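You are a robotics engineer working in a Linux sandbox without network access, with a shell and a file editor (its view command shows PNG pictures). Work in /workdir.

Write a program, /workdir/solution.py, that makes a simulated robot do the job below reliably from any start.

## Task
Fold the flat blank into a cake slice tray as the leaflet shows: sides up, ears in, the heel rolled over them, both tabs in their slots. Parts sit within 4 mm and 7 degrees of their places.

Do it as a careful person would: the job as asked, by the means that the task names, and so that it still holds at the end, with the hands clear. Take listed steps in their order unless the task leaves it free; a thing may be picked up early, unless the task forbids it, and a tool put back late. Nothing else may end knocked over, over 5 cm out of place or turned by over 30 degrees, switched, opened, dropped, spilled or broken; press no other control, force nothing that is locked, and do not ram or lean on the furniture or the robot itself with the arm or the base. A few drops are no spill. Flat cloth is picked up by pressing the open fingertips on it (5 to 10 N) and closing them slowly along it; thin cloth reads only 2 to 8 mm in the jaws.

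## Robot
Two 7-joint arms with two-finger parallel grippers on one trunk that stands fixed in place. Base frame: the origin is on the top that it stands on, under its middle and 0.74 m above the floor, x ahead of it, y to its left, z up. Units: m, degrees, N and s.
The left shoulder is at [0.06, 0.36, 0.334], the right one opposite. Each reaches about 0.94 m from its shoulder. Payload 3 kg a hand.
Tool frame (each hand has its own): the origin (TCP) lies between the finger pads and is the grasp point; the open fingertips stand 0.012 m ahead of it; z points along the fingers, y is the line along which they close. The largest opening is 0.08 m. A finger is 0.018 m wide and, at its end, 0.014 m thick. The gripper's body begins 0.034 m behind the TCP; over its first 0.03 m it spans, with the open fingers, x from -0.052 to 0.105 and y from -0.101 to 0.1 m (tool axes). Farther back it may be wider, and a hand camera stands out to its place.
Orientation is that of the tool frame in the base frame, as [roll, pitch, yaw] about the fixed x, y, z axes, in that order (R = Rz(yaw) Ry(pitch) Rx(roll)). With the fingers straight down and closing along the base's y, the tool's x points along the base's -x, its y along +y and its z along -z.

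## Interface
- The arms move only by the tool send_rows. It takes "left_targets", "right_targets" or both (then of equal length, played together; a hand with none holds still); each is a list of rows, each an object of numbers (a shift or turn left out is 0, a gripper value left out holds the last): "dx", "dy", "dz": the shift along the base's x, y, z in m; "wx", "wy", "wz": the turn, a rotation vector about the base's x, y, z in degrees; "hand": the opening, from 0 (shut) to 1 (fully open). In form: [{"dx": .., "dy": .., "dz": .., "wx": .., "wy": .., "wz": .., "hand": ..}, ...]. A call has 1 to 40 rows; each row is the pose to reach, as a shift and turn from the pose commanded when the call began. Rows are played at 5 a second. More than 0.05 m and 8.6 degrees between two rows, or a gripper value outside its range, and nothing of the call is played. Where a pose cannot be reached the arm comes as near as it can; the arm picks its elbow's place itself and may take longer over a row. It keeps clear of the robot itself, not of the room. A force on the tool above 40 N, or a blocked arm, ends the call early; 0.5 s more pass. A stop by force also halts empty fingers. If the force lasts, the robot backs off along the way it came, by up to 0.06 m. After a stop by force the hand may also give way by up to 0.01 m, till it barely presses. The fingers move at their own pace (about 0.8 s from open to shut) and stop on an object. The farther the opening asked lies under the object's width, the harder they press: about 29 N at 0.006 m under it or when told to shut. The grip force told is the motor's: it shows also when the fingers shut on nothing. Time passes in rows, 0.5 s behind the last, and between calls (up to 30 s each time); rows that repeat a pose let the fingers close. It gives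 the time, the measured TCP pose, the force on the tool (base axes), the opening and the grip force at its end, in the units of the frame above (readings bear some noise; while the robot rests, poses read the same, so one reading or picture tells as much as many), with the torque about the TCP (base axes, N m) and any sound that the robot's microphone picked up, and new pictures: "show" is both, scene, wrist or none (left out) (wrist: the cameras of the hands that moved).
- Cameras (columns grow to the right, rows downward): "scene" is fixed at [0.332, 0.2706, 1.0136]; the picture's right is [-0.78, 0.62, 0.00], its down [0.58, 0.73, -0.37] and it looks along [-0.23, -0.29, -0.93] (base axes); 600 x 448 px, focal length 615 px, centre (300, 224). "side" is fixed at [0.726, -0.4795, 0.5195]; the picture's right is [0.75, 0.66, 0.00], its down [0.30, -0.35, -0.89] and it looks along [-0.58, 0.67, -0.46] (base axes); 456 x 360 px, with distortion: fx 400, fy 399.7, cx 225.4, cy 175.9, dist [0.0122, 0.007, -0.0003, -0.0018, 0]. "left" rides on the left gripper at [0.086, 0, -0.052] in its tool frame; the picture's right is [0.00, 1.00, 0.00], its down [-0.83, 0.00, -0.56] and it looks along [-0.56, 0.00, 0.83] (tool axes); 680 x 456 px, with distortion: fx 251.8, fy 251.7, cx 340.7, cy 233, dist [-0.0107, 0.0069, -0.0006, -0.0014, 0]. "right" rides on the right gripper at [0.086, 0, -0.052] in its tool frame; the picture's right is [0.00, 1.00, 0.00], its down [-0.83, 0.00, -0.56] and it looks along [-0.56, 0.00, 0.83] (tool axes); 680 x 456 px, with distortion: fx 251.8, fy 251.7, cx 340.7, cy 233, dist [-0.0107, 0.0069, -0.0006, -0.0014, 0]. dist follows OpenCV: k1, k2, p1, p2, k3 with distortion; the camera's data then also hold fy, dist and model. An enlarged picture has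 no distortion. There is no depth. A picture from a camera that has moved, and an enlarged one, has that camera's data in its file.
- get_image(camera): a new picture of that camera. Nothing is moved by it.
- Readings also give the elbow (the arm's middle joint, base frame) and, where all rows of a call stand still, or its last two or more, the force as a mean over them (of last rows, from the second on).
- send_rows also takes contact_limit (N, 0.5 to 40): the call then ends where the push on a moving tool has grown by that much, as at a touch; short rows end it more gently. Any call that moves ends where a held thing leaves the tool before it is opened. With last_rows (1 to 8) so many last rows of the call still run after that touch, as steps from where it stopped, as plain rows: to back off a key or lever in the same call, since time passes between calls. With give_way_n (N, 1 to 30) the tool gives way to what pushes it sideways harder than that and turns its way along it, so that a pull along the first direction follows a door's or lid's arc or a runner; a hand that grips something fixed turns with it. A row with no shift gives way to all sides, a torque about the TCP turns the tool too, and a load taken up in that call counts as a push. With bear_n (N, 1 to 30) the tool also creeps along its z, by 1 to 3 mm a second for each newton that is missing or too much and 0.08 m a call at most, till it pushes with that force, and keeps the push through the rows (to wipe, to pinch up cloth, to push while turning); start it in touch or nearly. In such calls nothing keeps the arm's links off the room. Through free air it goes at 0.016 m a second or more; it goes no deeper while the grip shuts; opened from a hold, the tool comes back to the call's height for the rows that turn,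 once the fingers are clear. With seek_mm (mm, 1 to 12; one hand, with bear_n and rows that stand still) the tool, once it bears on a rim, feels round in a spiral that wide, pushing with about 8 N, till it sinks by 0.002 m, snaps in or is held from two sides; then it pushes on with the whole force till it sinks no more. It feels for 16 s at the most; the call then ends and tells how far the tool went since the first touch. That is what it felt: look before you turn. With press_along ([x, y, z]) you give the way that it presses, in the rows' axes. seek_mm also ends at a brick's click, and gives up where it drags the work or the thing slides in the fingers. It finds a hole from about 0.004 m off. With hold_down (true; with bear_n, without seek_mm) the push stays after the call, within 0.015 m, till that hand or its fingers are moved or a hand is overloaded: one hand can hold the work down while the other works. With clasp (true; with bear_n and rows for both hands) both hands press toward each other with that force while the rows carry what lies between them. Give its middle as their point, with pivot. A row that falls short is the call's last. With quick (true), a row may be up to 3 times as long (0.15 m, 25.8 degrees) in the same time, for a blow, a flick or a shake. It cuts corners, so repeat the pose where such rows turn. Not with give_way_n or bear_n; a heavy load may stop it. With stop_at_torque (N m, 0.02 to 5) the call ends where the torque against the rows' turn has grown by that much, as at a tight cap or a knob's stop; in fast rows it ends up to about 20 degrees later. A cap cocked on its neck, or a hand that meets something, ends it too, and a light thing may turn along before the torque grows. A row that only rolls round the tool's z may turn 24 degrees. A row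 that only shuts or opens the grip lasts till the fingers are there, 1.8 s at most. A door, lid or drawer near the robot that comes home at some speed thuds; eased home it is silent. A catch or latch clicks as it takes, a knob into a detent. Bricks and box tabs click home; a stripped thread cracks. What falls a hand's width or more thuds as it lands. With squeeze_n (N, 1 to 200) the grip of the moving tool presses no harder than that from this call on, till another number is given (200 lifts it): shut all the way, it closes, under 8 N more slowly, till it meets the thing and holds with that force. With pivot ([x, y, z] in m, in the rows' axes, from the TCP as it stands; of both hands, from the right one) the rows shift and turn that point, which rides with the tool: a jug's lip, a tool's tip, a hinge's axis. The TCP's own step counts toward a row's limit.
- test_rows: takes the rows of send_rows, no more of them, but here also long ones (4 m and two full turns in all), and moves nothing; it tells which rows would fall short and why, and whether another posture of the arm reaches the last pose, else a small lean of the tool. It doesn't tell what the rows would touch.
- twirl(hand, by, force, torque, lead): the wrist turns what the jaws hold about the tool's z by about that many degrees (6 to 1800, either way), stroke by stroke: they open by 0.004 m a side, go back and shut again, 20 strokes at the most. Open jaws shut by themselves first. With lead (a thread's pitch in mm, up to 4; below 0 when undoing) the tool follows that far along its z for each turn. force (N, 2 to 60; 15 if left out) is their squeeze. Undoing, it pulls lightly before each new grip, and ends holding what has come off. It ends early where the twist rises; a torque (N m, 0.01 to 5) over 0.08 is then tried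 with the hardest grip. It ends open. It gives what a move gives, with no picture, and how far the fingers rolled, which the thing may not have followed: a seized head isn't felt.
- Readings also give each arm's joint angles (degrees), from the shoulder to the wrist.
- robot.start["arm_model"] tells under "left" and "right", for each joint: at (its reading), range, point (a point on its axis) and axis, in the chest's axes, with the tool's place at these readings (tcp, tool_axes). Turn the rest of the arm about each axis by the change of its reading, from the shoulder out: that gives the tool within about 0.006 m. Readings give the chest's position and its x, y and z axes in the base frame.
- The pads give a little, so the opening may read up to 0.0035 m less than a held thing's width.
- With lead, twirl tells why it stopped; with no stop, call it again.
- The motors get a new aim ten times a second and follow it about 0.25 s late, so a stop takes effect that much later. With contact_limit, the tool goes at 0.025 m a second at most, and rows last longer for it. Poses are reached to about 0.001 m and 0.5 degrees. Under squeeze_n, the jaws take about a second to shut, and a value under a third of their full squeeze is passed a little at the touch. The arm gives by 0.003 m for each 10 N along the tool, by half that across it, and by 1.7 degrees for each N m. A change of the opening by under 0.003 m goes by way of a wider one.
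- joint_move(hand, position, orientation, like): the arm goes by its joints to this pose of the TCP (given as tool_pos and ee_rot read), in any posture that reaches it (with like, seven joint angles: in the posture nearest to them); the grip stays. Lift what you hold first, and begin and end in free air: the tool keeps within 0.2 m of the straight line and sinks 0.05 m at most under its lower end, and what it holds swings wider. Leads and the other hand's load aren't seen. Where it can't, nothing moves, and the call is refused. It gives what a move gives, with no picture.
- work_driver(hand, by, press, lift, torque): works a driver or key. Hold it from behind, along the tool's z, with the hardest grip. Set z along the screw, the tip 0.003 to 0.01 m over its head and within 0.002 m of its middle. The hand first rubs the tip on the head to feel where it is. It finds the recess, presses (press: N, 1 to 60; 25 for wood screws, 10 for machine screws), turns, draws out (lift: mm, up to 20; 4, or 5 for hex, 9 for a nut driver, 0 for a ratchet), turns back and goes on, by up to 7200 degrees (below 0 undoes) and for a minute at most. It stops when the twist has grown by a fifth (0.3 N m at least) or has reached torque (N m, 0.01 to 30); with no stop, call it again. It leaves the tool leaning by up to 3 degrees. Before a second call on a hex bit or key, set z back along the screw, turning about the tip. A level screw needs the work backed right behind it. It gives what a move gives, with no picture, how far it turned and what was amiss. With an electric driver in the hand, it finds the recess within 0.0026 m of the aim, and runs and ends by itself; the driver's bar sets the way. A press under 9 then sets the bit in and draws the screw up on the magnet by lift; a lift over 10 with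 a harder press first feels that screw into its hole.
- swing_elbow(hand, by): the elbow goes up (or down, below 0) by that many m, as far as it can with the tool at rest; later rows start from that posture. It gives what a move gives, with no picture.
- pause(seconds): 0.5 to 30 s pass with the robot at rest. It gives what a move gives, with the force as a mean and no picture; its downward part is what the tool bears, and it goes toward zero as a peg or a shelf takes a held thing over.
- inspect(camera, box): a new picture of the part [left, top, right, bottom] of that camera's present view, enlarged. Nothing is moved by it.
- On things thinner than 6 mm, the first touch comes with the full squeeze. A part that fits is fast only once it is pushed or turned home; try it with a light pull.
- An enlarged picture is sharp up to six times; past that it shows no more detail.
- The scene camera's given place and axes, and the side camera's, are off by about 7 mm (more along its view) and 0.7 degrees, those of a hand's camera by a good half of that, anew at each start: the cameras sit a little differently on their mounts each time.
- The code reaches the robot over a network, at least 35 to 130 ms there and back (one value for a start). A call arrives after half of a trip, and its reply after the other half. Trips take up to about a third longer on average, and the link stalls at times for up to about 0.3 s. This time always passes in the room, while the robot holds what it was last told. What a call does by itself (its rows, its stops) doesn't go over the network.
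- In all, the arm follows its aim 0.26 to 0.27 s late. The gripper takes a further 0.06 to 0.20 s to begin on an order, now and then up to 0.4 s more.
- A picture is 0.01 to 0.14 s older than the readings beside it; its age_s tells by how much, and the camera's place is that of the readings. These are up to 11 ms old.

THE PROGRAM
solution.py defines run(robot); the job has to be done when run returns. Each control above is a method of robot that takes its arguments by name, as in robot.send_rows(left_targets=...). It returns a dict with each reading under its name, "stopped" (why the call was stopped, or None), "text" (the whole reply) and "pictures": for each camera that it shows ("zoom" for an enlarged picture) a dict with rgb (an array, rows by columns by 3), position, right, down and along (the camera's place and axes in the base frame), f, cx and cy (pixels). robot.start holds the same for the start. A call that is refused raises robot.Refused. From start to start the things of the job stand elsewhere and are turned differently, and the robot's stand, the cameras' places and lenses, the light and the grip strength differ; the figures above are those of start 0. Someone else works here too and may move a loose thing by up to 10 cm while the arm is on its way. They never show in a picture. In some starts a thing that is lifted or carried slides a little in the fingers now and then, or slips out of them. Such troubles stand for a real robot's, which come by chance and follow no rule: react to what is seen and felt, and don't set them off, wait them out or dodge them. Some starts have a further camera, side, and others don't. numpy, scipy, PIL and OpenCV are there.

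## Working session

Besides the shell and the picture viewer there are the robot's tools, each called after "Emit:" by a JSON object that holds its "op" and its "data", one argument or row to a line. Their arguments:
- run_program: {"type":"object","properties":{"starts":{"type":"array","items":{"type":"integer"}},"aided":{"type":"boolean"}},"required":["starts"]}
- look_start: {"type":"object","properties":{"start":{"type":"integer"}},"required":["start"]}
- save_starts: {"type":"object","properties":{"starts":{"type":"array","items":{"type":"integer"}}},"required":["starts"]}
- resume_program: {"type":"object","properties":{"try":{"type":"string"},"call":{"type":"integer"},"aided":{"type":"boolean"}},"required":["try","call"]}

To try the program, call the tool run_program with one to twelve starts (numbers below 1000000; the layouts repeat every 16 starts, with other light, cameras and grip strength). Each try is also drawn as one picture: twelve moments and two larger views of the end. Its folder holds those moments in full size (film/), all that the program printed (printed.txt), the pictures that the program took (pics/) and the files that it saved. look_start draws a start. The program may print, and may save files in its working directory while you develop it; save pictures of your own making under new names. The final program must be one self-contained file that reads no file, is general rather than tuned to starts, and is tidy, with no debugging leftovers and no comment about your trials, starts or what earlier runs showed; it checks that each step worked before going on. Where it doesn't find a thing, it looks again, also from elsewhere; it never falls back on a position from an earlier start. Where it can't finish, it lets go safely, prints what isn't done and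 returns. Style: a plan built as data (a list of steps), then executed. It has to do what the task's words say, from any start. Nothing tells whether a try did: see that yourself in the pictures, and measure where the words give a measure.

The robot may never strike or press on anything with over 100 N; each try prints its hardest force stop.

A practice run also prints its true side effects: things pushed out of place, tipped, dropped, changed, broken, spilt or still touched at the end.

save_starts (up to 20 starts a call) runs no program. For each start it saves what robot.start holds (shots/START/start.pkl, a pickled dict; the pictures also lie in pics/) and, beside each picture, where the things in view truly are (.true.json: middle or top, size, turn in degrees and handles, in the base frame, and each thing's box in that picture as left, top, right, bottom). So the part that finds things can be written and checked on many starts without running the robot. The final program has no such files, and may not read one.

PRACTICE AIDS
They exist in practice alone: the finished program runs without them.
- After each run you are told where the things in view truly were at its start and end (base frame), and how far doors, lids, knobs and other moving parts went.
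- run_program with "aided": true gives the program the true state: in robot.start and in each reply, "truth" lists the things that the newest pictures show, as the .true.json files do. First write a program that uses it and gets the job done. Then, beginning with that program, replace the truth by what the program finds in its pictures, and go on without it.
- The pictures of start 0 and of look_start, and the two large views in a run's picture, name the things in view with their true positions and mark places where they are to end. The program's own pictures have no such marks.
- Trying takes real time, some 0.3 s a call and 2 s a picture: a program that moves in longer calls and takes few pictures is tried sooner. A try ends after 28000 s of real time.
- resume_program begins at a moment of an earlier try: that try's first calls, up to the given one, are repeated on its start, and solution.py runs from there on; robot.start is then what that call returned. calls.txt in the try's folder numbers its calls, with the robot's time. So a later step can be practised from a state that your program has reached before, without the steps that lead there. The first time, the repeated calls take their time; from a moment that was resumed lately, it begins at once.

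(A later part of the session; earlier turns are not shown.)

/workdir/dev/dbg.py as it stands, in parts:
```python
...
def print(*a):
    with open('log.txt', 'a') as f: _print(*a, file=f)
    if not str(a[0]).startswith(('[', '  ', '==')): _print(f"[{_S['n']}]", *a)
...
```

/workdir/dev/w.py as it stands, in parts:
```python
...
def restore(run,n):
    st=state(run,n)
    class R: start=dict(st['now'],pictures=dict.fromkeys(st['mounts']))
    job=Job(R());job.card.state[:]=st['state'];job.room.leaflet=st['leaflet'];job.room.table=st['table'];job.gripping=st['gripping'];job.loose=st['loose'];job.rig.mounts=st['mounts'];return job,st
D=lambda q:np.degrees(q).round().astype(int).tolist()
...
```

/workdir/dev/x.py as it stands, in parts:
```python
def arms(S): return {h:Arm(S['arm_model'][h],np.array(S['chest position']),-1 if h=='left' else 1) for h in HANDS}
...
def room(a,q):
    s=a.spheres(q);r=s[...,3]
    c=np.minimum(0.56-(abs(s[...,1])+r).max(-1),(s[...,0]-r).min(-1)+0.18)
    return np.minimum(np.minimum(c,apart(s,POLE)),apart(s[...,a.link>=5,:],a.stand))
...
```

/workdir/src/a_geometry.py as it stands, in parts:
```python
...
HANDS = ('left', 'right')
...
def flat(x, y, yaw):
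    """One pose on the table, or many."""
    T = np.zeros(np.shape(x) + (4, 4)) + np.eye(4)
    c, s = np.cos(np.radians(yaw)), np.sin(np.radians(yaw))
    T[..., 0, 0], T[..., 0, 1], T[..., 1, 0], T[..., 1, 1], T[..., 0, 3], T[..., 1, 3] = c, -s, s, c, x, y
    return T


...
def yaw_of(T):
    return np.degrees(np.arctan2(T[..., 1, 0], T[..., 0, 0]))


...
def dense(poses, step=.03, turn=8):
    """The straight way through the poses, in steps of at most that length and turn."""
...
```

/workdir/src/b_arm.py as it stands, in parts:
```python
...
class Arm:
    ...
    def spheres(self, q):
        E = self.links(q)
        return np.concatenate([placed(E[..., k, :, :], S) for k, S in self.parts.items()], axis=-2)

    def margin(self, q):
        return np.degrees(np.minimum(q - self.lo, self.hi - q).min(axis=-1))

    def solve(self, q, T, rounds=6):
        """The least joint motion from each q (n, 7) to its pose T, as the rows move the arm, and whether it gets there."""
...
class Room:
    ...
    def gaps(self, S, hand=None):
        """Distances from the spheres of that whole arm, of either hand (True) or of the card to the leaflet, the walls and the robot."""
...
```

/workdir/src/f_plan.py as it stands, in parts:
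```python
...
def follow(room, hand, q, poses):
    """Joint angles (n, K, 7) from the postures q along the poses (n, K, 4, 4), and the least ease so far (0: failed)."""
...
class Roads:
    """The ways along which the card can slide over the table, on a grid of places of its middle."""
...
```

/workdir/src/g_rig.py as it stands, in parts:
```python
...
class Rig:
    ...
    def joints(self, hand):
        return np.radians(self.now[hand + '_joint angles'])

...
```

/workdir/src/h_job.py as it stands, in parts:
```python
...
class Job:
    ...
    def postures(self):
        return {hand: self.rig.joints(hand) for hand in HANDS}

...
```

```bash
cd /workdir; sed -n 1,290p src/h_*.py
```

```text
# ---------------------------------------------------------------- the job

PLACE = [.01, .01, 4]                               # how far the card's place may be off before a look
SIDES, EARS, FLAP_FOLDS = slice(0, 2), slice(2, 4), slice(4, 7)
KNOWN = 1e-3                                        # the doubt of a fold that has not been touched
SPRUNG = 57                                         # the angle that a creased side springs back to
FLAP_SHAPES = (0, 0, 0), (0, 14, 6), (10, 30, 7), (19, 47, 7), (32, 43, 8), (44, 50, 8), (50, 60, 42), (90, 90, 90)


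class Job:
    def __init__(self, robot):
        self.rig = Rig(robot)
        self.room = Room(self.rig.arms)
        self.card = Card([.2, 0, 0])
        self.loose = np.full(7, KNOWN)              # how far each fold may be off before a look
        self.at_work = slice(0, 0), ()              # the folds that are being made, and the angles that they may be left at
        self.gripping = None                        # the hand that pinches the sides at the tip
        self.setup = None

    # ------------------------------------------------------------ moving the arms

    def postures(self):
        return {hand: self.rig.joints(hand) for hand in HANDS}

    def park(self, hand):
        self.let_go(hand)
        self.rig.travel(self.room, self.card, hand, self.rig.arms[hand].parked)

    def make_room(self, hand, track):
        other = OTHER[hand]
        if apart(self.rig.arms[hand].spheres(track), self.rig.arms[other].spheres(self.rig.joints(other))).min() < .02:
            self.park(other)

    def take_up(self, hand, track):
        """Takes the arm to the first posture of a track; the other arm makes room for the whole track if it has to."""
        self.let_go(hand)
        self.make_room(hand, track)
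        try:
            self.rig.travel(self.room, self.card, hand, track[0])
        except NoWay:
            self.park(OTHER[hand])
            self.rig.travel(self.room, self.card, hand, track[0])

    def overlook(self, hand, height, earlier):
        """Takes a hand to where its camera sees the whole card, and notes that pose, which is unlike the earlier ones."""
        middle, now = moved(self.card.frame, Roads.MIDDLE[None])[0], self.rig.joints(hand)
        ahead, aside, bearing = grid(np.arange(-.03, .19, .035), np.arange(-.16, .17, .04), np.arange(0, 360, 30)).T
        frames = flat(0 * bearing + middle[0], middle[1], bearing) @ flat(ahead, aside, 0)
        owner, track, ease = tracks(self.room, hand, frames, [fingers(0, 0, height, 0)])
        if not len(owner):
            raise Trouble(f'the {hand} hand cannot get over the card')
        on_the_way = self.room.clear(self.rig.arms[hand].spheres(np.linspace(now, track[:, 0], 6)[1:]), hand).min(axis=0)
        value = 2 * ease + np.clip(on_the_way, -.01, .05) - .004 * np.abs(track[:, 0] - now) @ [1, 1, 1, 1, 1, 1, .2]
        value -= (.05 if earlier else .15) * np.hypot(ahead - .03, aside)[owner]
        for T in earlier:
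            value += 1.5e-4 * np.minimum(np.abs((bearing[owner] - yaw_of(T) + 180) % 360 - 180), 90)
            value += .12 * np.minimum(np.linalg.norm((frames[owner] - T)[:, :2, 3], axis=1), .16)
        self.take_up(hand, track[value.argmax()])
        earlier.append(self.rig.pose(hand))

    # ------------------------------------------------------------ looking

    def fixed_views(self):
        return [self.rig.view(camera) for camera in self.rig.mounts if camera not in HANDS]

    def measure(self, views, place=None, widely=False):
        """Fits the card to the views, widely also from other angles of the folds at work, and takes the best that they bear out.

        The first view is that of the hand that works next; the others may shift a little to agree with it.
        """
        best, (which, others) = (0,), self.at_work
        for angles in (None, *others) if widely else (None,):
            card, loose = Card(self.card.state[:3] if place is None else place, self.card.folds), self.loose.copy()
            if angles is not None:
                card.folds[which], loose[which] = angles, 12
            seen = views[:1] + [view.adrift() for view in views[1:]]
            card, doubt, length, patches = fit(seen, card, np.r_[PLACE, loose], [view.mount for view in seen[1:]], (.001, .15))
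            value = patches + 5 * (angles is None)
            if value > best[0] and length > .1 and max(doubt[:3] / [.0015, .0015, .6]) < 1 and stray(seen, card) < .05:
                best = value, card, np.minimum(loose, np.maximum(doubt[3:] * 4, 2))
        if len(best) > 1:
            self.card, self.loose = best[1:]
        return len(best) > 1

    def seek(self, views):
        place, score = find_card(views, self.card)
        if score > .45:
            self.card.state[:3] = place
        return score > .45

    def sight(self, views, widely):
        """Measures the card where it is believed to be, else nearby, else wherever one of the views shows it."""
        if self.measure(views, widely=widely) or self.measure(views[:1], widely=True):
            return True
        return any(self.measure([view], find_card([view], self.card, nearby)[0], True) for nearby in (True, False) for view in views)

    def look(self, *hands, widely=False):
        if not self.sight([self.rig.view(hand) for hand in hands], widely):
            raise Trouble('the card is not where it was')

    def look_around(self):
        """Finds the card wherever it lies: with the hands where they are, then with the fixed cameras and from elsewhere."""
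        views, earlier = [self.rig.view(hand) for hand in HANDS], []
        for eye in HANDS * 2:
            if self.sight(views, True):
                return
            self.park(OTHER[eye])
            self.seek(self.fixed_views())
            self.overlook(eye, .19, earlier)
            views = [self.rig.view(eye)]
        if not self.sight(views, True):
            raise Trouble('the card is not to be seen')

    def watch_leaflet(self, views):
        """Notes where the leaflet stands; once that is known, only a clear sight of it nearby counts."""
        leaflet, score = find_leaflet(views)
        seen = score > .5 if self.room.leaflet is None else score > .75 and distance(leaflet, self.room.leaflet)[0] < .13
        if seen:
            half, depth = Room.LEAFLET[:2]
            self.room.leaflet = leaflet
            self.room.note_on_table(moved(leaflet, np.array([[depth, half, 0], [depth, -half, 0]])))
        return self.room.leaflet is not None

    def survey(self):
        """Finds the leaflet and the blank, from the fixed cameras and, failing that, from high over the table."""
        rig = self.rig
        for hand in HANDS:
            if rig.pose(hand)[2, 3] > HIGH + .05:
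                rig.lift(hand, .32)
        views = self.fixed_views()
        for lookout in [(hand, facing) for facing in (180, 0) for hand in HANDS] + [None]:
            if self.watch_leaflet(views) & self.seek(views) or lookout is None:
                break
            hand, facing = lookout
            self.park(OTHER[hand])
            owner, track, ease = tracks(self.room, hand, flat(*grid([.2, .26], [-.06, 0, .06], [facing]).T), [fingers(0, 0, .31, 0)])
            self.take_up(hand, track[(ease - .002 * np.abs(track[:, 0] - rig.joints(hand)).sum(axis=1)).argmax()])
            views = self.fixed_views() + [rig.view(hand)]
        if not self.seek(views):
            raise Trouble('the blank is not to be seen')
        if self.room.leaflet is None:
            self.room.leaflet = flat(1, 0, 0)

    def calibrate(self):
        """Looks at the flat blank from three sides with each hand, and so finds how all the cameras really sit."""
        rig, views = self.rig, []
        for hand in HANDS:
            earlier = []
            for height in (.19, .12, .15):
                self.overlook(hand, height, earlier)
                views.append(rig.view(hand))
                if len(views) == 1 and not self.seek(views):
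                    self.survey()
                    raise Trouble('the blank was not where it was expected')
        fixed = self.fixed_views()
        mounts = list(rig.mounts.values())
        for mount in mounts:
            mount[:] = 0
        self.card = fit(views + fixed, self.card, np.r_[PLACE, self.loose], mounts, (.004, .4), (20, 12, 7, 3, 2, 2))[0]
        if max(stray([view], self.card) for view in views) > .03:
            self.survey()
            raise Trouble('the blank did not lie still')
        self.watch_leaflet(views + fixed)
        self.room.note_on_table(moved(self.card.frame, self.card.dots()[:, :3]))

    # ------------------------------------------------------------ moving the card

    def pinch(self, hand):
        self.rig.jaws(hand, 0, squeeze_n=11)
        self.expect(SIDES, 90, 3)
        if not .009 < self.rig.gap(hand) < .026:
            raise Trouble(f'the sides are not between the fingers (gap {self.rig.gap(hand):.3f} m)')

    def grip(self, hand):
        """Pinches the sides upright at the tip, from the hover over the entry, or anew if the card has slid in the fingers."""
        rig = self.rig
        if self.gripping == hand and max(np.divide(distance(raised(rig.pose(hand)), self.card.frame @ raised(TIP_GRIP)), [.006, 5])) > 1:
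            self.let_go(hand)
            self.look(hand, OTHER[hand])
        if self.gripping != hand:
            rig.go(hand, *self.card.frame @ TIP_WAY.poses[:2], gap=OPEN)
            self.gripping = hand
            rig.go(hand, self.card.frame @ TIP_GRIP, step=.008)
            self.pinch(hand)

    def pin(self, force):
        """Lays the tip hand on the top edges of the sides and presses; what it bears by friction alone would fade."""
        for _ in range(8):
            self.rig.press(self.gripping, force)
            if self.rig.pose(self.gripping)[2, 3] < RESTING + TIP:
                return
            self.rig.call('pause', seconds=1.5)
        raise Trouble('the tip hand does not come to rest on the sides')

    def let_go(self, hand):
        """Takes a hand off the card. The sides spring out against the open fingers, so these back off the tip first."""
        rig = self.rig
        if self.setup and hand == self.setup.heel and self.setup.ways is HEEL_WAYS:
            rig.lift(hand, HIGH)
        if self.gripping == hand:
            rig.unload(hand)
            rig.jaws(hand, OPEN, squeeze_n=200)
            self.expect(SIDES, SPRUNG, 15)
            if self.card.folds[EARS].min() > 95:
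                self.expect(EARS, 88, 10)
            rig.lift(hand, .0195)
            rig.toward(hand, rig.pose(hand) @ np.linalg.inv(TIP_GRIP) @ TIP_ENTRY)
            self.gripping = None
        rig.lift(hand)

    def reach(self, hand, q, way, frames, approach):
        """How far along the frames the arm can take the card from each posture q, and leave it: track, frames passed, ease."""
        poses, n = np.array([*approach, *frames @ way.poses[-1]]), len(approach)
        tracks, eases = follow(self.room, hand, q, np.broadcast_to(poses, (len(q), *poses.shape)))
        for track, ease in zip(tracks, eases):
            passed = np.flatnonzero(ease[n:] > 0)
            leaving = frames[passed, None] @ np.array(dense(way.poses[-2:], .02)[-2::-1])
            passed = passed[follow(self.room, hand, track[n + passed], leaving)[1][:, -1] > 0]
            if passed.any():
                yield track[:n + passed[-1] + 1], frames[:passed[-1] + 1], ease[n + passed[-1]]

    def leg(self, frames, ways):
        """The hand and the handle that best take the card on along the frames: hand, way, track and the frames passed."""
        best = None
        for hand, way in itertools.product(HANDS, ways):
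            arm, now, approach = self.rig.arms[hand], self.rig.joints(hand), frames[0] @ np.array(dense(way.poses, .04)[:-1])
            q = np.r_[arm.postures(approach[:1])[1], arm.solve(now[None], approach[0], 12)[0]]
            within = np.cumprod([distance(T, frames[0])[1] < way.swing for T in frames]).sum()
            for track, passed, ease in self.reach(hand, q, way, frames[:within], approach):
                value = (1 - way.flaw) * len(passed) / len(frames) + 15 * ease - .02 * np.abs(track[0] - now).sum()
                if not best or value > best[0]:
                    best = value, hand, way, track, passed
        if not best:
            raise Trouble('no hand can move the card from where it lies')
        return best[1:]

    def slide(self, hand, frames, **options):
        """Moves the hand that has hold of the card, so that the card goes through the frames."""
        grasp = np.linalg.inv(self.card.frame) @ self.rig.pose(hand)
        try:
            self.rig.go(hand, *frames[1:] @ grasp, **options)
        finally:
            self.card.put(self.rig.pose(hand) @ np.linalg.inv(grasp))

    def drag(self, hand, way, frames):
        """Presses the open fingers on the flap and slides the card through the frames."""
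        rig = self.rig
        rig.go(hand, *(self.card.frame @ shifted(way.poses[-1], z * Z) for z in (.03, .002)), gap=OPEN)
        rig.press(hand, 9)
        with suppress(Stopped):
            self.slide(hand, frames, step=.004, turn=2)
        rig.lift(hand)
        self.look(hand)

    def carry(self, hand, frames):
        """Slides the tray through the frames by its tip; if it slides in the fingers, they let go and look."""
        self.rig.unload(hand)
        gap = self.rig.gap(hand)
        self.slide(hand, frames, step=.012, turn=3, carrying=True)
        if abs(self.rig.gap(hand) - gap) > .002:
            self.let_go(hand)
            self.look(hand)

    def move_on(self, frames, handles):
        """Takes the card some way along the frames, by the hand that holds it or else by the best of the handles."""
        rig, hand = self.rig, self.gripping
        for track, passed, _ in self.reach(hand, rig.joints(hand)[None], TIP_WAY, frames, []) if hand else ():
            self.make_room(hand, track)
            return self.carry(hand, passed)
        hand, way, track, frames = self.leg(frames, handles)
        self.let_go(OTHER[hand])
        if self.gripping or np.abs(track[0] - rig.joints(hand)).max() > .3:
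            self.take_up(hand, track)
            self.look(hand)
        if distance(self.card.frame, frames[0])[0] > .01:
            return
        if way is TIP_WAY:
            self.grip(hand)
            self.carry(hand, frames)
        else:
            self.make_room(hand, track)
            self.drag(hand, way, frames)

    def handles(self):
        """The ways in which a hand can take hold of the card, folded as it is."""
        sides, flap = self.card.folds[SIDES], self.card.folds[FLAP_FOLDS]
        return [TIP_WAY] * int(sides.min() > 45) + ON_FLAP * int(flap.sum() < 13) + ON_CREASE * int(sides.max() < 10)

    def arrange(self, ways, following):
```

```bash
cd /workdir; sed -n 290,540p src/h_*.py; cat dev/dbg.py dev/w.py
```

```text
    def arrange(self, ways, following):
        """Moves the card to a place where both hands can work along these ways, and takes the arms there."""
        def here():
            return best_setup(self.room, self.card, ways, following, self.card.frame[None], np.zeros(1), self.postures(), self.gripping)

        rig, setup = self.rig, here()
        if not setup or setup.merit < (.012 if following else .007):
            handles = self.handles()
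            roads = Roads(self.room, self.card, [way.poses[-1] for way in handles])
            costs = np.r_[0, .003 + .012 * roads.costs(self.card.frame)[0]]
            goal = best_setup(self.room, self.card, ways, following, np.r_[self.card.frame[None], roads.frames], costs, self.postures())
            if not goal and not setup:
                raise Trouble('there is no place where both hands can work')
            for _ in range(40 if goal else 0):
                left = roads.way_length(self.card.frame, goal.frame)
                if setup and (setup.merit > goal.merit - .003 or left < .006):
                    break
                self.move_on(np.array(dense(roads.route(self.card.frame, goal.frame), .02, 8)[:16]), handles)
                setup = here() if roads.way_length(self.card.frame, goal.frame) < .05 else None
            if not setup:
                raise Trouble('the card does not get to its place')
        keeps = np.array_equal(setup.postures[setup.tip], rig.joints(setup.tip))
        self.let_go(setup.heel)
        if not keeps:
            self.take_up(setup.tip, setup.postures[setup.tip][None])
        rig.travel(self.room, self.card, setup.heel, setup.postures[setup.heel])
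        self.look(setup.heel, setup.tip)
        if max(np.divide(distance(self.card.frame, setup.frame), [.012, 6])) > 1:
            raise Trouble('the card is not where the hands expect it')
        self.setup = setup

    # ------------------------------------------------------------ folding

    def expect(self, which, angles, loose):
        self.card.folds[which], self.loose[which] = angles, loose

    def take_stations(self, ways, following=None):
        """Has both hands ready for these ways, the heel hand hovering, and the card freshly measured."""
        if not self.setup or self.setup.ways is not ways:
            self.arrange(ways, following)
        return self.setup.tip, self.setup.heel, self.setup.facing

    def hover(self):
        """Takes the heel hand up and back to where its way begins, and measures the card."""
        setup, start = self.setup, self.card.frame @ self.setup.way.poses[0]
        self.rig.lift(setup.heel, start[2, 3] - TIP)
        self.rig.go(setup.heel, start)
        self.look(setup.heel, setup.tip, widely=True)

    def pick_up_edge(self, hand, crease, facing, width, radius):
        """Lifts a flat panel by the friction of a finger's back on its edge, far enough to stay up a little."""
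        rig, inward = self.rig, crease[:3, 0]
        start = crease @ knuckle(facing, -width - .005, .075)
        rig.go(hand, start, gap=0)
        rig.skim(hand, start)
        rig.touch(hand, inward, 4.5, .012)
        for first, last, lean in ((0, 26, 0), (26, 54, 33)):
            t, here = np.radians(np.linspace(first, last, 23)), rig.pose(hand)
            arc = radius * (np.outer(np.cos(t[0]) - np.cos(t), inward) + np.outer(np.sin(t) - np.sin(t[0]), Z))
            way = inward * np.cos(np.radians(lean)) - Z * np.sin(np.radians(lean))
            rig.play(hand, [shifted(here, d) for d in arc[1:]], bear_n=4.5, press_along=way.tolist())
        rig.nudge(hand, -inward * .012 + Z * .004, step=.004)
        rig.go(hand, crease @ knuckle(facing, -width - .008, .05), step=.008)

    def fold_side(self, k):
        """Creases a side past upright, so that it stays up."""
        rig, i = self.rig, (1 - k) // 2
        tip, heel, _ = self.take_stations(SIDE_WAYS[k], SIDE_WAYS[-1] if k == 1 else None)
        self.at_work = i, (0, 20, 40, SPRUNG)
        over, hold = self.card.frame @ self.setup.way.poses
        rig.go(heel, over, shifted(hold, .002 * Z), gap=OPEN)
        rig.press(heel, 24)
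        rig.go(tip, self.card.frame @ side_crease(k) @ knuckle(90 * k, -WALL - .005, HOVER), gap=0)
        self.look(tip, heel)
        for _ in range(3):
            if distance(self.card.frame @ self.setup.way.poses[-1], hold)[0] > .008:
                raise Trouble('the blank has moved')
            if self.card.folds[i] < 14:
                self.expect(i, 18, 15)
                self.pick_up_edge(tip, self.card.frame @ side_crease(k), 90 * k, WALL, WALL)
                self.look(tip, heel, widely=True)
        if self.card.folds[i] < 14:
            raise Trouble('the side did not come up')
        crease, t = self.card.frame @ side_crease(k), np.radians(np.linspace(self.card.folds[i], 70, 8))
        edge = WALL * np.c_[-np.cos(t), np.sin(t)]
        way = np.r_[edge - np.c_[np.full(8, .001), np.linspace(min(.013, edge[0, 1] - .003), .008, 8)], [[0, .047], [.012, .045], [.02, .042]]]
        rig.go(tip, crease @ knuckle(90 * k, way[0, 0] - .005, way[0, 1]), step=.01)
        self.expect(i, 40, 25)
        rig.go(tip, *(crease @ knuckle(90 * k, u, z) for u, z in way), step=.003)
        rig.go(tip, *(crease @ knuckle(90 * k, u, z) for u, z in ((0, .047), (-.045, .05), (-.05, HOVER))), step=.01)
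        self.expect(i, SPRUNG, 15)
        self.hover()
        if self.card.folds[i] < 45:
            raise Trouble('the side does not stay up')

    def fold_ear(self, k):
        """With the sides held upright, turns an ear in till it nearly lies on its side, so that it stays across the heel."""
        rig, i = self.rig, 2 + (1 - k) // 2
        tip, heel, facing = self.take_stations(EARS_WAYS, HEEL_WAYS)
        self.at_work = i, (0, 30, 60, 90)
        self.grip(tip)
        self.pin(20)
        self.look(heel, tip)
        sweep = [self.card.frame @ T for T in ear_sweep(k, facing, np.arange(-15, 172, 6))]
        rig.go(heel, raised(sweep[0], .08), sweep[0], gap=OPEN)
        self.expect(i, 50, 40)
        rig.go(heel, *sweep[1:], *sweep[-3:14:-2])
        self.expect(i, 90, 10)
        self.hover()
        if self.card.folds[i] < 80:
            raise Trouble('the ear does not stay in')

    def raise_heel(self):
        """Swings the flap up over the ears; the sides lean out meanwhile, or the ears would bar the heel wall."""
        rig = self.rig
        tip, heel, facing = self.take_stations(HEEL_WAYS)
        self.at_work = FLAP_FOLDS, FLAP_SHAPES
        self.grip(tip)
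        rig.unload(tip)
        rig.jaws(tip, .044)
        self.expect(SIDES, 65, 6)
        rig.press(tip, 15)
        self.look(heel, tip, widely=self.card.folds[FLAP_FOLDS].sum() > 13)
        for _ in range(3):
            if self.card.folds[FLAP_FOLDS].sum() < 13:
                self.expect(FLAP_FOLDS, (0, 12, 6), (2, 10, 4))
                self.pick_up_edge(heel, self.card.frame @ pose(TAB * Y), facing, FLAP, .065)
                self.look(heel, tip, widely=True)
        if self.card.folds[FLAP_FOLDS].sum() < 13:
            raise Trouble('the flap did not come up')
        rig.go(heel, *(self.card.frame @ knuckle(facing, -.13, z, v=TAB) for z in (.05, .007)), gap=0, step=.015)
        self.expect(FLAP_FOLDS, (25, 35, 8), (25, 20, 8))
        rig.trace(heel, self.card.frame, facing, RAISE_HEEL)
        self.expect(FLAP_FOLDS, (65, 76, 19), (8, 8, 5))
        rig.nudge(tip, .013 * Z)
        self.pinch(tip)
        rig.jaws(tip, rig.gap(tip) + .0033)         # sides that lean in at all would bar the inner wall
        self.pin(18)
        self.expect(slice(0, 4), (88, 88, 106, 106), 3)
        self.look(heel, tip)
        if self.card.folds[4] < 50:
            raise Trouble('the heel wall has not come up')

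    def roll_heel(self):
        """Folds the inner wall down over the ears, and ends with the fingers astride the heel."""
        rig, heel, facing = self.rig, self.setup.heel, self.setup.facing
        rig.go(heel, self.card.frame @ knuckle(facing, *ROLL_HEEL[0]), step=.003)
        rig.trace(heel, self.card.frame, facing, ROLL_HEEL)
        self.expect(FLAP_FOLDS, (90, 104, 57), (2, 5, 8))

    def close_heel(self):
        """Pinches the inner wall flat. Its tabs ride on the floor, so it has to rise a little: the hand rocks it up."""
        rig, heel = self.rig, self.setup.heel
        rocking = [self.card.frame @ heel_pinch(self.setup.facing, lean) for lean in (-3, -3, -3, -1.5, 0, 1.5, 3, 4, 2, 0, -1.5, -3)]
        rig.go(heel, self.card.frame @ heel_pinch(self.setup.facing, -3, .004), step=.01)
        for squeeze in (16, 16, 16, 22, 30):
            rig.play(heel, rocking, 0, jolts=1, squeeze_n=squeeze)
            if rig.gap(heel) < .0075:
                break
        if not .003 < rig.gap(heel) < .009:
            raise Trouble(f'the inner wall does not lie against the heel wall (gap {rig.gap(heel):.4f} m)')
        rig.jaws(heel, .03, squeeze_n=200)
        self.expect(FLAP_FOLDS, 90, 4)

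    def set_tabs(self):
        """Brings the tabs over their slots and presses on the top of the heel till both have clicked home."""
        rig, heel = self.rig, self.setup.heel
        top = self.card.frame @ fingers(.0025, 0, WALL + .004, self.setup.facing)
        for _ in range(3):
            self.close_heel()
            rig.lift(heel, .075)
            rig.go(heel, shifted(top, .008 * Z), gap=0)
            rig.go(heel, top)
            for force in (9, 16):
                rig.press(heel, force, .008)
                if rig.clicks >= 2:
                    return
            rig.lift(heel, .075)
            rig.jaws(heel, .04)
        raise Trouble('the tabs do not click')

    def finish(self):
        self.hover()
        self.let_go(self.setup.tip)
        self.expect(slice(0, 7), FOLDED, 4)
        self.look(*HANDS, widely=True)
        if np.abs(self.card.folds - FOLDED).max() > 7:
            raise Trouble('the tray springs open')
        for hand in HANDS:
            self.rig.lift(hand, HIGH)

    def recover(self, trouble):
        """After trouble: both hands off the card, and the card measured anew."""
        if isinstance(trouble, Trouble) and trouble.balked:
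            arm = self.rig.arms[trouble.balked[0]]
            arm.balked = np.vstack([arm.balked, trouble.balked[1]])
        self.withdraw()
        self.setup = None
        if self.room.leaflet is not None:
            self.watch_leaflet(self.fixed_views())
            self.look_around()

    def withdraw(self):
        for hand in sorted(HANDS, key=lambda hand: hand == self.gripping):
            try:
                self.let_go(hand)
            except Trouble as trouble:
                print('letting go:', trouble)


# What is done, by which method with which arguments, and how many steps to go back after trouble.
PLAN = [('find the blank and the leaflet', Job.survey, (), 0),
        ('measure the blank and the cameras', Job.calibrate, (), 0),
        ('fold the left side up', Job.fold_side, (1,), 0),
        ('fold the right side up', Job.fold_side, (-1,), 0),
        ('turn the left ear in', Job.fold_ear, (1,), 0),
        ('turn the right ear in', Job.fold_ear, (-1,), 0),
        ('raise the heel wall', Job.raise_heel, (), 0),
        ('roll the heel over the ears', Job.roll_heel, (), 1),
        ('press the tabs into their slots', Job.set_tabs, (), 2),
        ('let go and see that the tray holds', Job.finish, (), 3)]
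ATTEMPTS = 5


def run(robot, job=None, at=0):
    job, troubles, last = job or Job(robot), [0] * len(PLAN), None
    while at < len(PLAN):
        name, step, arguments, back = PLAN[at]
        try:
            if last:
                job.recover(last)
            step(job, *arguments)
            at, last = at + 1, None
        except Exception as trouble:
            print(f'{name}: {trouble}')
            troubles[at] += 1
            if troubles[at] == ATTEMPTS:
                break
            at, last = at - back, trouble
    else:
        print('the tray is folded')
        return
    job.withdraw()
    print('not done:', '; '.join(entry[0] for entry in PLAN[at:]))


# ---- dev
import time as _t
np.set_printoptions(precision=3, suppress=True, linewidth=200)
_S = dict(n=0, truth={}, t0=_t.time(), job=None, verbose=1)
_print = print
def print(*a):
    with open('log.txt', 'a') as f: _print(*a, file=f)
    if not str(a[0]).startswith(('[', '  ', '==')): _print(f"[{_S['n']}]", *a)
_call = Rig.call
def _short(n): return ''.join(w[0] for w in n[17:].split()).upper()
def _dcall(self, control, **a):
    try: r = _call(self, control, **a)
    except Trouble as t:
        print('REFUSED', t, {h: np.degrees(self.joints(h)).round().astype(int).tolist() for h in HANDS}, a.get('hand'), np.round(a.get('like', 0)).tolist(), np.round(a.get('position', 0), 3)); raise
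    _S['n'] += 1
    for t in r.get('truth') or []: _S['truth'][t['name']] = t
    if control == 'get_image' and _S.get('ang') and _true(): print('   true', np.nan_to_num(_true()[1], nan=-99).round(1))
    hand = a.get('hand') or next((h for h in HANDS if h + '_targets' in a), None)
    if hand and (_S['verbose'] or r['stopped']):
        B = _S['job'].card.frame; M = np.linalg.inv(B) @ self.pose(hand); p = (M[:3, 3] + TIP * M[:3, 2]) * 1000; F = B[:3, :3].T @ self.force(hand)
        s = f"  [{_S['n']}] {control[:4]} {hand[0]} n{len(a.get(hand + '_targets', []))}{' bear' if 'bear_n' in a else ''} p {p[0]:.1f} {p[1]:.1f} {p[2]:.1f} F {F[0]:.1f} {F[1]:.1f} {F[2]:.1f} g {self.gap(hand) * 1000:.1f}/{self.now[hand + '_grip_force']:.0f}"
        if control == 'joint_move': s += f" q {np.degrees(self.joints(hand)).round().astype(int).tolist()} dq {np.abs(np.degrees(self.joints(hand)) - a['like']).max():.0f}"
        extra = [l for l in r['text'].split('\n') if l.strip() and not l.startswith(('left_', 'right_', 'time', 'chest', 'right joints', 'left joints', 'head pan', 'stops so far', 'stopped in'))]
        print(s + (f" STOP {r['stopped']}" if r['stopped'] else '') + (f' TEXT {extra}' if extra else ''))
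    return r
Rig.call = _dcall
def _true():
    T = _S['truth']; t = T.get('cake slice blank')
    if not t: return None
    B = flat(*t['centre'][:2], t['yaw'] + 90) @ pose([-.0875, 0, 0])
    return B, np.array([T.get('cake slice blank ' + f, {}).get('now', np.nan) for f in FOLDS]), t['tilt']
_fit = fit
def fit(views, card, doubt, *a, **k):
    c, left, ag, cells = _fit(views, card, doubt, *a, **k); tr = _true()
    s = f"[{_S['n']}] fit {c.state[0]:.4f} {c.state[1]:.4f} {c.state[2]:.1f} moved {(np.linalg.inv(card.frame) @ c.frame)[:2, 3] * 1000} {c.state[2] - card.state[2]:.1f} folds {c.folds.round().astype(int)} agree {ag:.2f} {cells} stray {stray(views, c):.2f} doubt {left[0] * 1000:.1f} {left[1] * 1000:.1f} {left[2]:.1f}"
    if tr:
        E = np.linalg.inv(tr[0] @ pose([.0875, 0, 0])) @ c.frame @ pose([.0875, 0, 0]); s += f" | err {E[0, 3] * 1000:.1f} {E[1, 3] * 1000:.1f} {yaw_of(E):.1f} true {np.nan_to_num(tr[1], nan=-99).round().astype(int)}" + (f' tilt {tr[2]}' if tr[2] else '')
    print(s.replace('  ', ' ').replace('  ', ' '))
    if len(a) > 2: print('   mounts', {n: (m * [1000, 1000, 1000, 1, 1, 1]).round(2).tolist() for n, m in _S['job'].rig.mounts.items()})
    return c, left, ag, cells
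_WAYS = {'L': SIDE_WAYS[1], 'R': SIDE_WAYS[-1], 'ears': EARS_WAYS, 'heel': HEEL_WAYS}
def _wn(ways): return next(k for k, w in _WAYS.items() if w is ways)
_best = best_setup
def best_setup(room, card, ways, following, frames, *a):
    s = _best(room, card, ways, following, frames, *a)
    print(f"[{_S['n']}] setup {_wn(ways)} of {len(frames)}:", s and f"ease {s.ease * 1000:.0f} merit {s.merit * 1000:.0f} {s.frame[:2, 3]} {yaw_of(s.frame):.0f} tip {s.tip} {s.facing} way {ways[1].index(s.way)} " + str([np.degrees(q).round().astype(int).tolist() for q in s.postures.values()]), f"t {_t.time() - _S['t0']:.0f}")
    return s
_leaf = find_leaflet
def find_leaflet(views):
    T, s = _leaf(views); print(f"[{_S['n']}] leaflet {T[:2, 3]} {yaw_of(T):.0f} score {s:.2f}"); return T, s
_fc = find_card
def find_card(views, card, *a):
    p, s = _fc(views, card, *a); print(f"[{_S['n']}] find_card {p} score {s:.2f}"); return p, s
_leg = Job.leg
def _dleg(self, frames, ways):
    r = _leg(self, frames, ways); print(f"[{_S['n']}] leg {r[0]} way {ways.index(r[1])}/{len(ways)} steps {len(r[3])}/{len(frames)} to {r[3][-1][:2, 3]} {yaw_of(r[3][-1]):.0f} q {np.degrees(r[2][0]).round().astype(int).tolist()}"); return r
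Job.leg = _dleg
_init = Job.__init__
def _dinit(self, robot):
    _S['job'] = self; _init(self, robot)
Job.__init__ = _dinit
_rec = Job.recover
def _drec(self, t):
    try: return _rec(self, t)
    except Trouble: raise
    except Exception:
        import traceback; print('CRASH', traceback.format_exc()); raise
Job.recover = _drec

import pickle as _p, base64 as _b
def _wrap(i, name, step):
    def f(job, *a):
        print(f"== [{_S['n']}] {name} t {_t.time() - _S['t0']:.0f}"); _S['ang'] = i >= 7
        su = job.setup and dict(vars(job.setup), ways=_wn(job.setup.ways), way=job.setup.ways[1].index(job.setup.way))
        st = dict(at=i, n=_S['n'], state=job.card.state, loose=job.loose, gripping=job.gripping, setup=su, leaflet=job.room.leaflet, table=job.room.table,
                  mounts=job.rig.mounts, clicks=job.rig.clicks, at_work=job.at_work, now={k: v for k, v in job.rig.now.items() if k not in ('pictures', 'truth', 'text')})
        open(f"state_{_S['n']:03d}.txt", 'w').write(_b.b64encode(_p.dumps(st)).decode())
        try: return step(job, *a)
        except Trouble: raise
        except Exception:
            import traceback; print('CRASH', traceback.format_exc()); raise
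    return f
PLAN = [(n, _wrap(i, n, s), a, b) for i, (n, s, a, b) in enumerate(PLAN)]
def _resume(robot, code):
    st = _p.loads(_b.b64decode(code))
    class R:
        start = dict(st['now'], pictures=dict.fromkeys(st['mounts']))
        def __getattr__(self, k): return getattr(robot, k)
    job = Job(R()); job.card.state[:] = st['state']; job.loose = st['loose']; job.gripping = st['gripping']; job.room.leaflet = st['leaflet']; job.room.table = st['table']; job.rig.mounts = st['mounts']; job.rig.clicks = st['clicks']; job.at_work = st.get('at_work', job.at_work)
    if st['setup']:
        job.setup = Setup.__new__(Setup); w = _WAYS[st['setup']['ways']]; vars(job.setup).update(st['setup'], ways=w, way=w[1][st['setup']['way']])
    _S['n'] = st['n']; return job, st['at']
def where(job, tag='', cam=None):
    job.rig.view(cam or 'scene'); B, f, tilt = _true(); E = np.linalg.inv(job.card.frame) @ B
    print(f'where {tag}: heel', (E[:2, 3] * 1000).round(1), 'tip', ((E @ [.175, 0, 0, 1])[:2] * 1000 - [175, 0]).round(1), f'yaw {yaw_of(E):.0f}', np.nan_to_num(f, nan=-99).round(), 'tilt', tilt)
import os
os.environ['OMP_NUM_THREADS']=os.environ['OPENBLAS_NUM_THREADS']='1'
import glob,pickle,base64,time,json,sys
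for _f in sorted(glob.glob('/workdir/src/[a-h]_*.py')): exec(open(_f).read())
np.set_printoptions(precision=3,suppress=True,linewidth=200)
def state(run,n):
    return pickle.loads(base64.b64decode(open(f'/workdir/runs/{run}/state_{n:03d}.txt').read()))
def restore(run,n):
    st=state(run,n)
    class R: start=dict(st['now'],pictures=dict.fromkeys(st['mounts']))
    job=Job(R());job.card.state[:]=st['state'];job.room.leaflet=st['leaflet'];job.room.table=st['table'];job.gripping=st['gripping'];job.loose=st['loose'];job.rig.mounts=st['mounts'];return job,st
D=lambda q:np.degrees(q).round().astype(int).tolist()
def start(n): return pickle.load(open(f'/workdir/shots/{n}/start.pkl','rb'))
BEHIND={0:(-.11,-.03,174,.36),8:(-.07,0.01,180,.41),10:(-.10,.05,176,.355),15:(-.065,.04,179,.36)}
REAR={2:-.155,5:-.105,14:-.12,9:-.08}
def truth(n):
    th=json.load(open(f'/workdir/shots/{n}/pics/000_scene.true.json'))['things']
    t=th[0];B=flat(*t['centre'][:2],t['yaw']+90)@pose([-.0875,0,0])
    if n in BEHIND: x,y,a,e=BEHIND[n];return B,flat(x,y,a)
    t=[t for t in th if t['name']=='leaflet'][0]
    return B,flat(*t['centre'][:2],t['yaw']+90)@pose([-.0965,0,0])
def world(n):
    class R: start=globals()['start'](n)
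    job=Job(R());B,L=truth(n);job.card.put(B);job.room.leaflet=L;half,depth=Room.LEAFLET[:2]
    job.room.note_on_table(moved(L,np.array([[depth,half,0],[depth,-half,0]])));job.room.note_on_table(moved(B,job.card.dots()[:,:3]));return job
```

```bash
cd /workdir; cat dev/ed.py; cat > /tmp/l2.py <<'EOF'
exec(open('/workdir/dev/w.py').read())
job,st=restore('065_start2',26)
print(job.card.state, job.room.leaflet[:2,3], yaw_of(job.room.leaflet), job.room.table)
handles=job.handles()
roads=Roads(job.room,job.card,[w.poses[-1] for w in handles])
goal=flat(.054,-.155,30)
route=roads.route(job.card.frame,goal)
for T in route: print(T[:2,3],yaw_of(T))
frames=np.array(dense(route,.02,8)[:16])
for hand in HANDS:
  for wi,way in enumerate(handles):
    arm,now=job.rig.arms[hand],job.rig.joints(hand)
    approach=frames[0]@np.array(dense(way.poses,.04)[:-1])
    q=np.r_[arm.postures(approach[:1])[1],arm.solve(now[None],approach[0],12)[0]]
    poses=np.array([*approach,*frames@way.poses[-1]])
    tr,ea=follow(job.room,hand,q,np.broadcast_to(poses,(len(q),*poses.shape)))
    for t,e in zip(tr,ea):
        if e[0]>0: print(hand,wi,len(approach),(e*1000).round(0),D(t[0]))
EOF
python3 /tmp/l2.py
```

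```text
def sub(f,a,b):
    f='/workdir/src/'+next(n for n in __import__('os').listdir('/workdir/src') if n.startswith(f) and n.endswith('.py'))
    s=open(f).read(); assert s.count(a)==1,(f,a,s.count(a)); open(f,'w').write(s.replace(a,b))
def cut(f,a,b,new):
    f='/workdir/src/'+next(n for n in __import__('os').listdir('/workdir/src') if n.startswith(f) and n.endswith('.py'))
    s=open(f).read(); i=s.index(a); j=s.index(b,i+1) if b else len(s); open(f,'w').write(s[:i]+new+s[j:])
[-0.002 -0.162  2.862  0.    -0.    -0.    -0.     0.     0.     0.   ] [ 0.28 -0.11] 5.333333333333333 [np.float64(-0.1271345898757091), np.float64(0.49251205451974583)]
[-0.002 -0.162] 2.8617964245579803
[ 0.01  -0.165] 10.0
[ 0.032 -0.15 ] 20.0
[ 0.054 -0.155] 29.999999999999996
left 4 2 [7. 3. 0. 0. 0. 0. 0. 0.] [31, 82, 80, 117, -78, 82, 59]
left 7 2 [7. 3. 0. 0. 0. 0. 0. 0.] [31, 82, 80, 117, -78, 82, -121]
right 1 2 [16. 14. 10.  0.  0.  0.  0.  0.] [79, 10, 19, 161, -141, -11, 56]
right 1 2 [10.  0.  0.  0.  0.  0.  0.  0.] [46, 18, 83, 165, 125, -12, -182]
right 1 2 [11.  9.  9.  0.  0.  0.  0.  0.] [87, 8, 8, 164, -129, -11, 41]
right 1 2 [7. 0. 0. 0. 0. 0. 0. 0.] [98, 7, -5, 167, -118, -12, 28]
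right 1 2 [5. 0. 0. 0. 0. 0. 0. 0.] [104, 7, -12, 168, -114, -13, 24]
right 2 2 [16. 14. 10.  0.  0.  0.  0.  0.] [79, 10, 19, 161, -141, -11, -124]
right 2 2 [10.  0.  0.  0.  0.  0.  0.  0.] [46, 18, 83, 165, 125, -12, -2]
right 2 2 [11.  9.  9.  0.  0.  0.  0.  0.] [87, 8, 8, 164, -129, -11, -139]
right 2 2 [7. 0. 0. 0. 0. 0. 0. 0.] [98, 7, -5, 167, -118, -12, -152]
right 2 2 [5. 0. 0. 0. 0. 0. 0. 0.] [104, 7, -12, 168, -114, -13, -156]
right 4 2 [0. 0. 0. 0. 0. 0. 0. 0.] [31, -1, 71, 171, -115, 1, -55]
```

```bash
cd /workdir; cat >> /tmp/l2.py <<'EOF'
print('----')
arm=job.rig.arms['right'];way=handles[1]
q=arm.solve(np.radians([[79, 10, 19, 161, -141, -11, 56]]),frames[0]@way.poses[-1],20)[0]
for T in dense(route,.005,2):
    p,ok=arm.solve(q,T@way.poses[-1]);S=arm.spheres(p)
    print((T@way.poses[-1])[:2,3],round(yaw_of(T)),ok,D(p[0]),np.array(job.room.gaps(S,'right')).ravel()*1000,arm.margin(p));q=p
print(np.degrees(arm.lo),np.degrees(arm.hi),arm.points[0])
EOF
python3 /tmp/l2.py | sed -n '/----/,$p'; ls runs/065_start2 runs/065_start2/pics | head -60
```

```text
----
[-0.059 -0.165] 3 [ True] [60, 26, 31, 161, -134, 4, 39] [215.809  95.606  10.412] [13.015]
[-0.056 -0.167] 5 [ True] [60, 26, 30, 161, -135, 4, 38] [213.215  98.789   5.264] [12.853]
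[-0.053 -0.17 ] 6 [ True] [60, 26, 29, 161, -136, 3, 37] [210.619 102.048   0.228] [12.697]
[-0.05  -0.173] 8 [ True] [61, 25, 28, 161, -137, 3, 36] [208.017 102.183  -4.689] [12.547]
[-0.047 -0.175] 10 [ True] [61, 25, 28, 162, -138, 2, 35] [205.408 102.094  -9.472] [12.401]
[-0.043 -0.174] 12 [ True] [62, 25, 26, 161, -139, 2, 33] [202.106 102.088 -11.447] [12.71]
[-0.039 -0.174] 13 [ True] [63, 25, 25, 161, -139, 1, 32] [198.787 102.108 -13.09 ] [13.039]
[-0.035 -0.173] 15 [ True] [64, 25, 23, 161, -140, 0, 30] [195.453 102.144 -14.382] [13.385]
[-0.031 -0.172] 17 [ True] [65, 24, 22, 160, -140, -1, 29] [192.102 102.197 -15.305] [13.748]
[-0.027 -0.171] 18 [ True] [66, 24, 20, 160, -141, -2, 28] [188.735 102.266 -15.844] [14.131]
[-0.023 -0.17 ] 20 [ True] [67, 24, 19, 159, -142, -2, 26] [185.353 102.35  -16.098] [14.533]
[-0.017 -0.173] 22 [ True] [67, 24, 18, 160, -143, -3, 25] [181.437 102.27  -20.11 ] [14.437]
[-0.012 -0.176] 24 [ True] [67, 24, 17, 160, -145, -3, 24] [177.521 102.19  -23.617] [14.352]
[-0.007 -0.178] 26 [ True] [67, 24, 16, 160, -146, -3, 23] [173.606 102.117 -26.581] [14.278]
[-0.002 -0.181] 28 [ True] [67, 24, 15, 160, -148, -4, 22] [169.694 102.05  -28.959] [14.215]
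[ 0.004 -0.184] 30 [ True] [68, 24, 14, 160, -150, -4, 21] [165.787 101.989 -30.714] [14.163]
[-164.  -99. -164.    6. -164.  -33. -209.] [164.  99. 164. 174. 164. 179. 119.] [ 0.06  -0.36   0.334]
runs/065_start2:
calls.txt
film
film.png
log.txt
pics
printed.txt
solution.py
state_000.txt
state_003.txt
state_026.txt
state_030.txt

runs/065_start2/pics:
000_left.json
000_left.png
000_right.json
000_right.png
000_scene.json
000_scene.png
000_side.json
000_side.png
002_scene.json
002_scene.png
003_side.json
003_side.png
014_left.json
014_left.png
016_left.json
016_left.png
020_left.json
020_left.png
028_right.json
028_right.png
030_right.json
030_right.png
033_right.json
033_right.png
034_scene.json
034_scene.png
035_side.json
035_side.png
036_scene.json
036_scene.png
037_side.json
037_side.png
038_left.json
038_left.png
039_right.json
039_right.png
```

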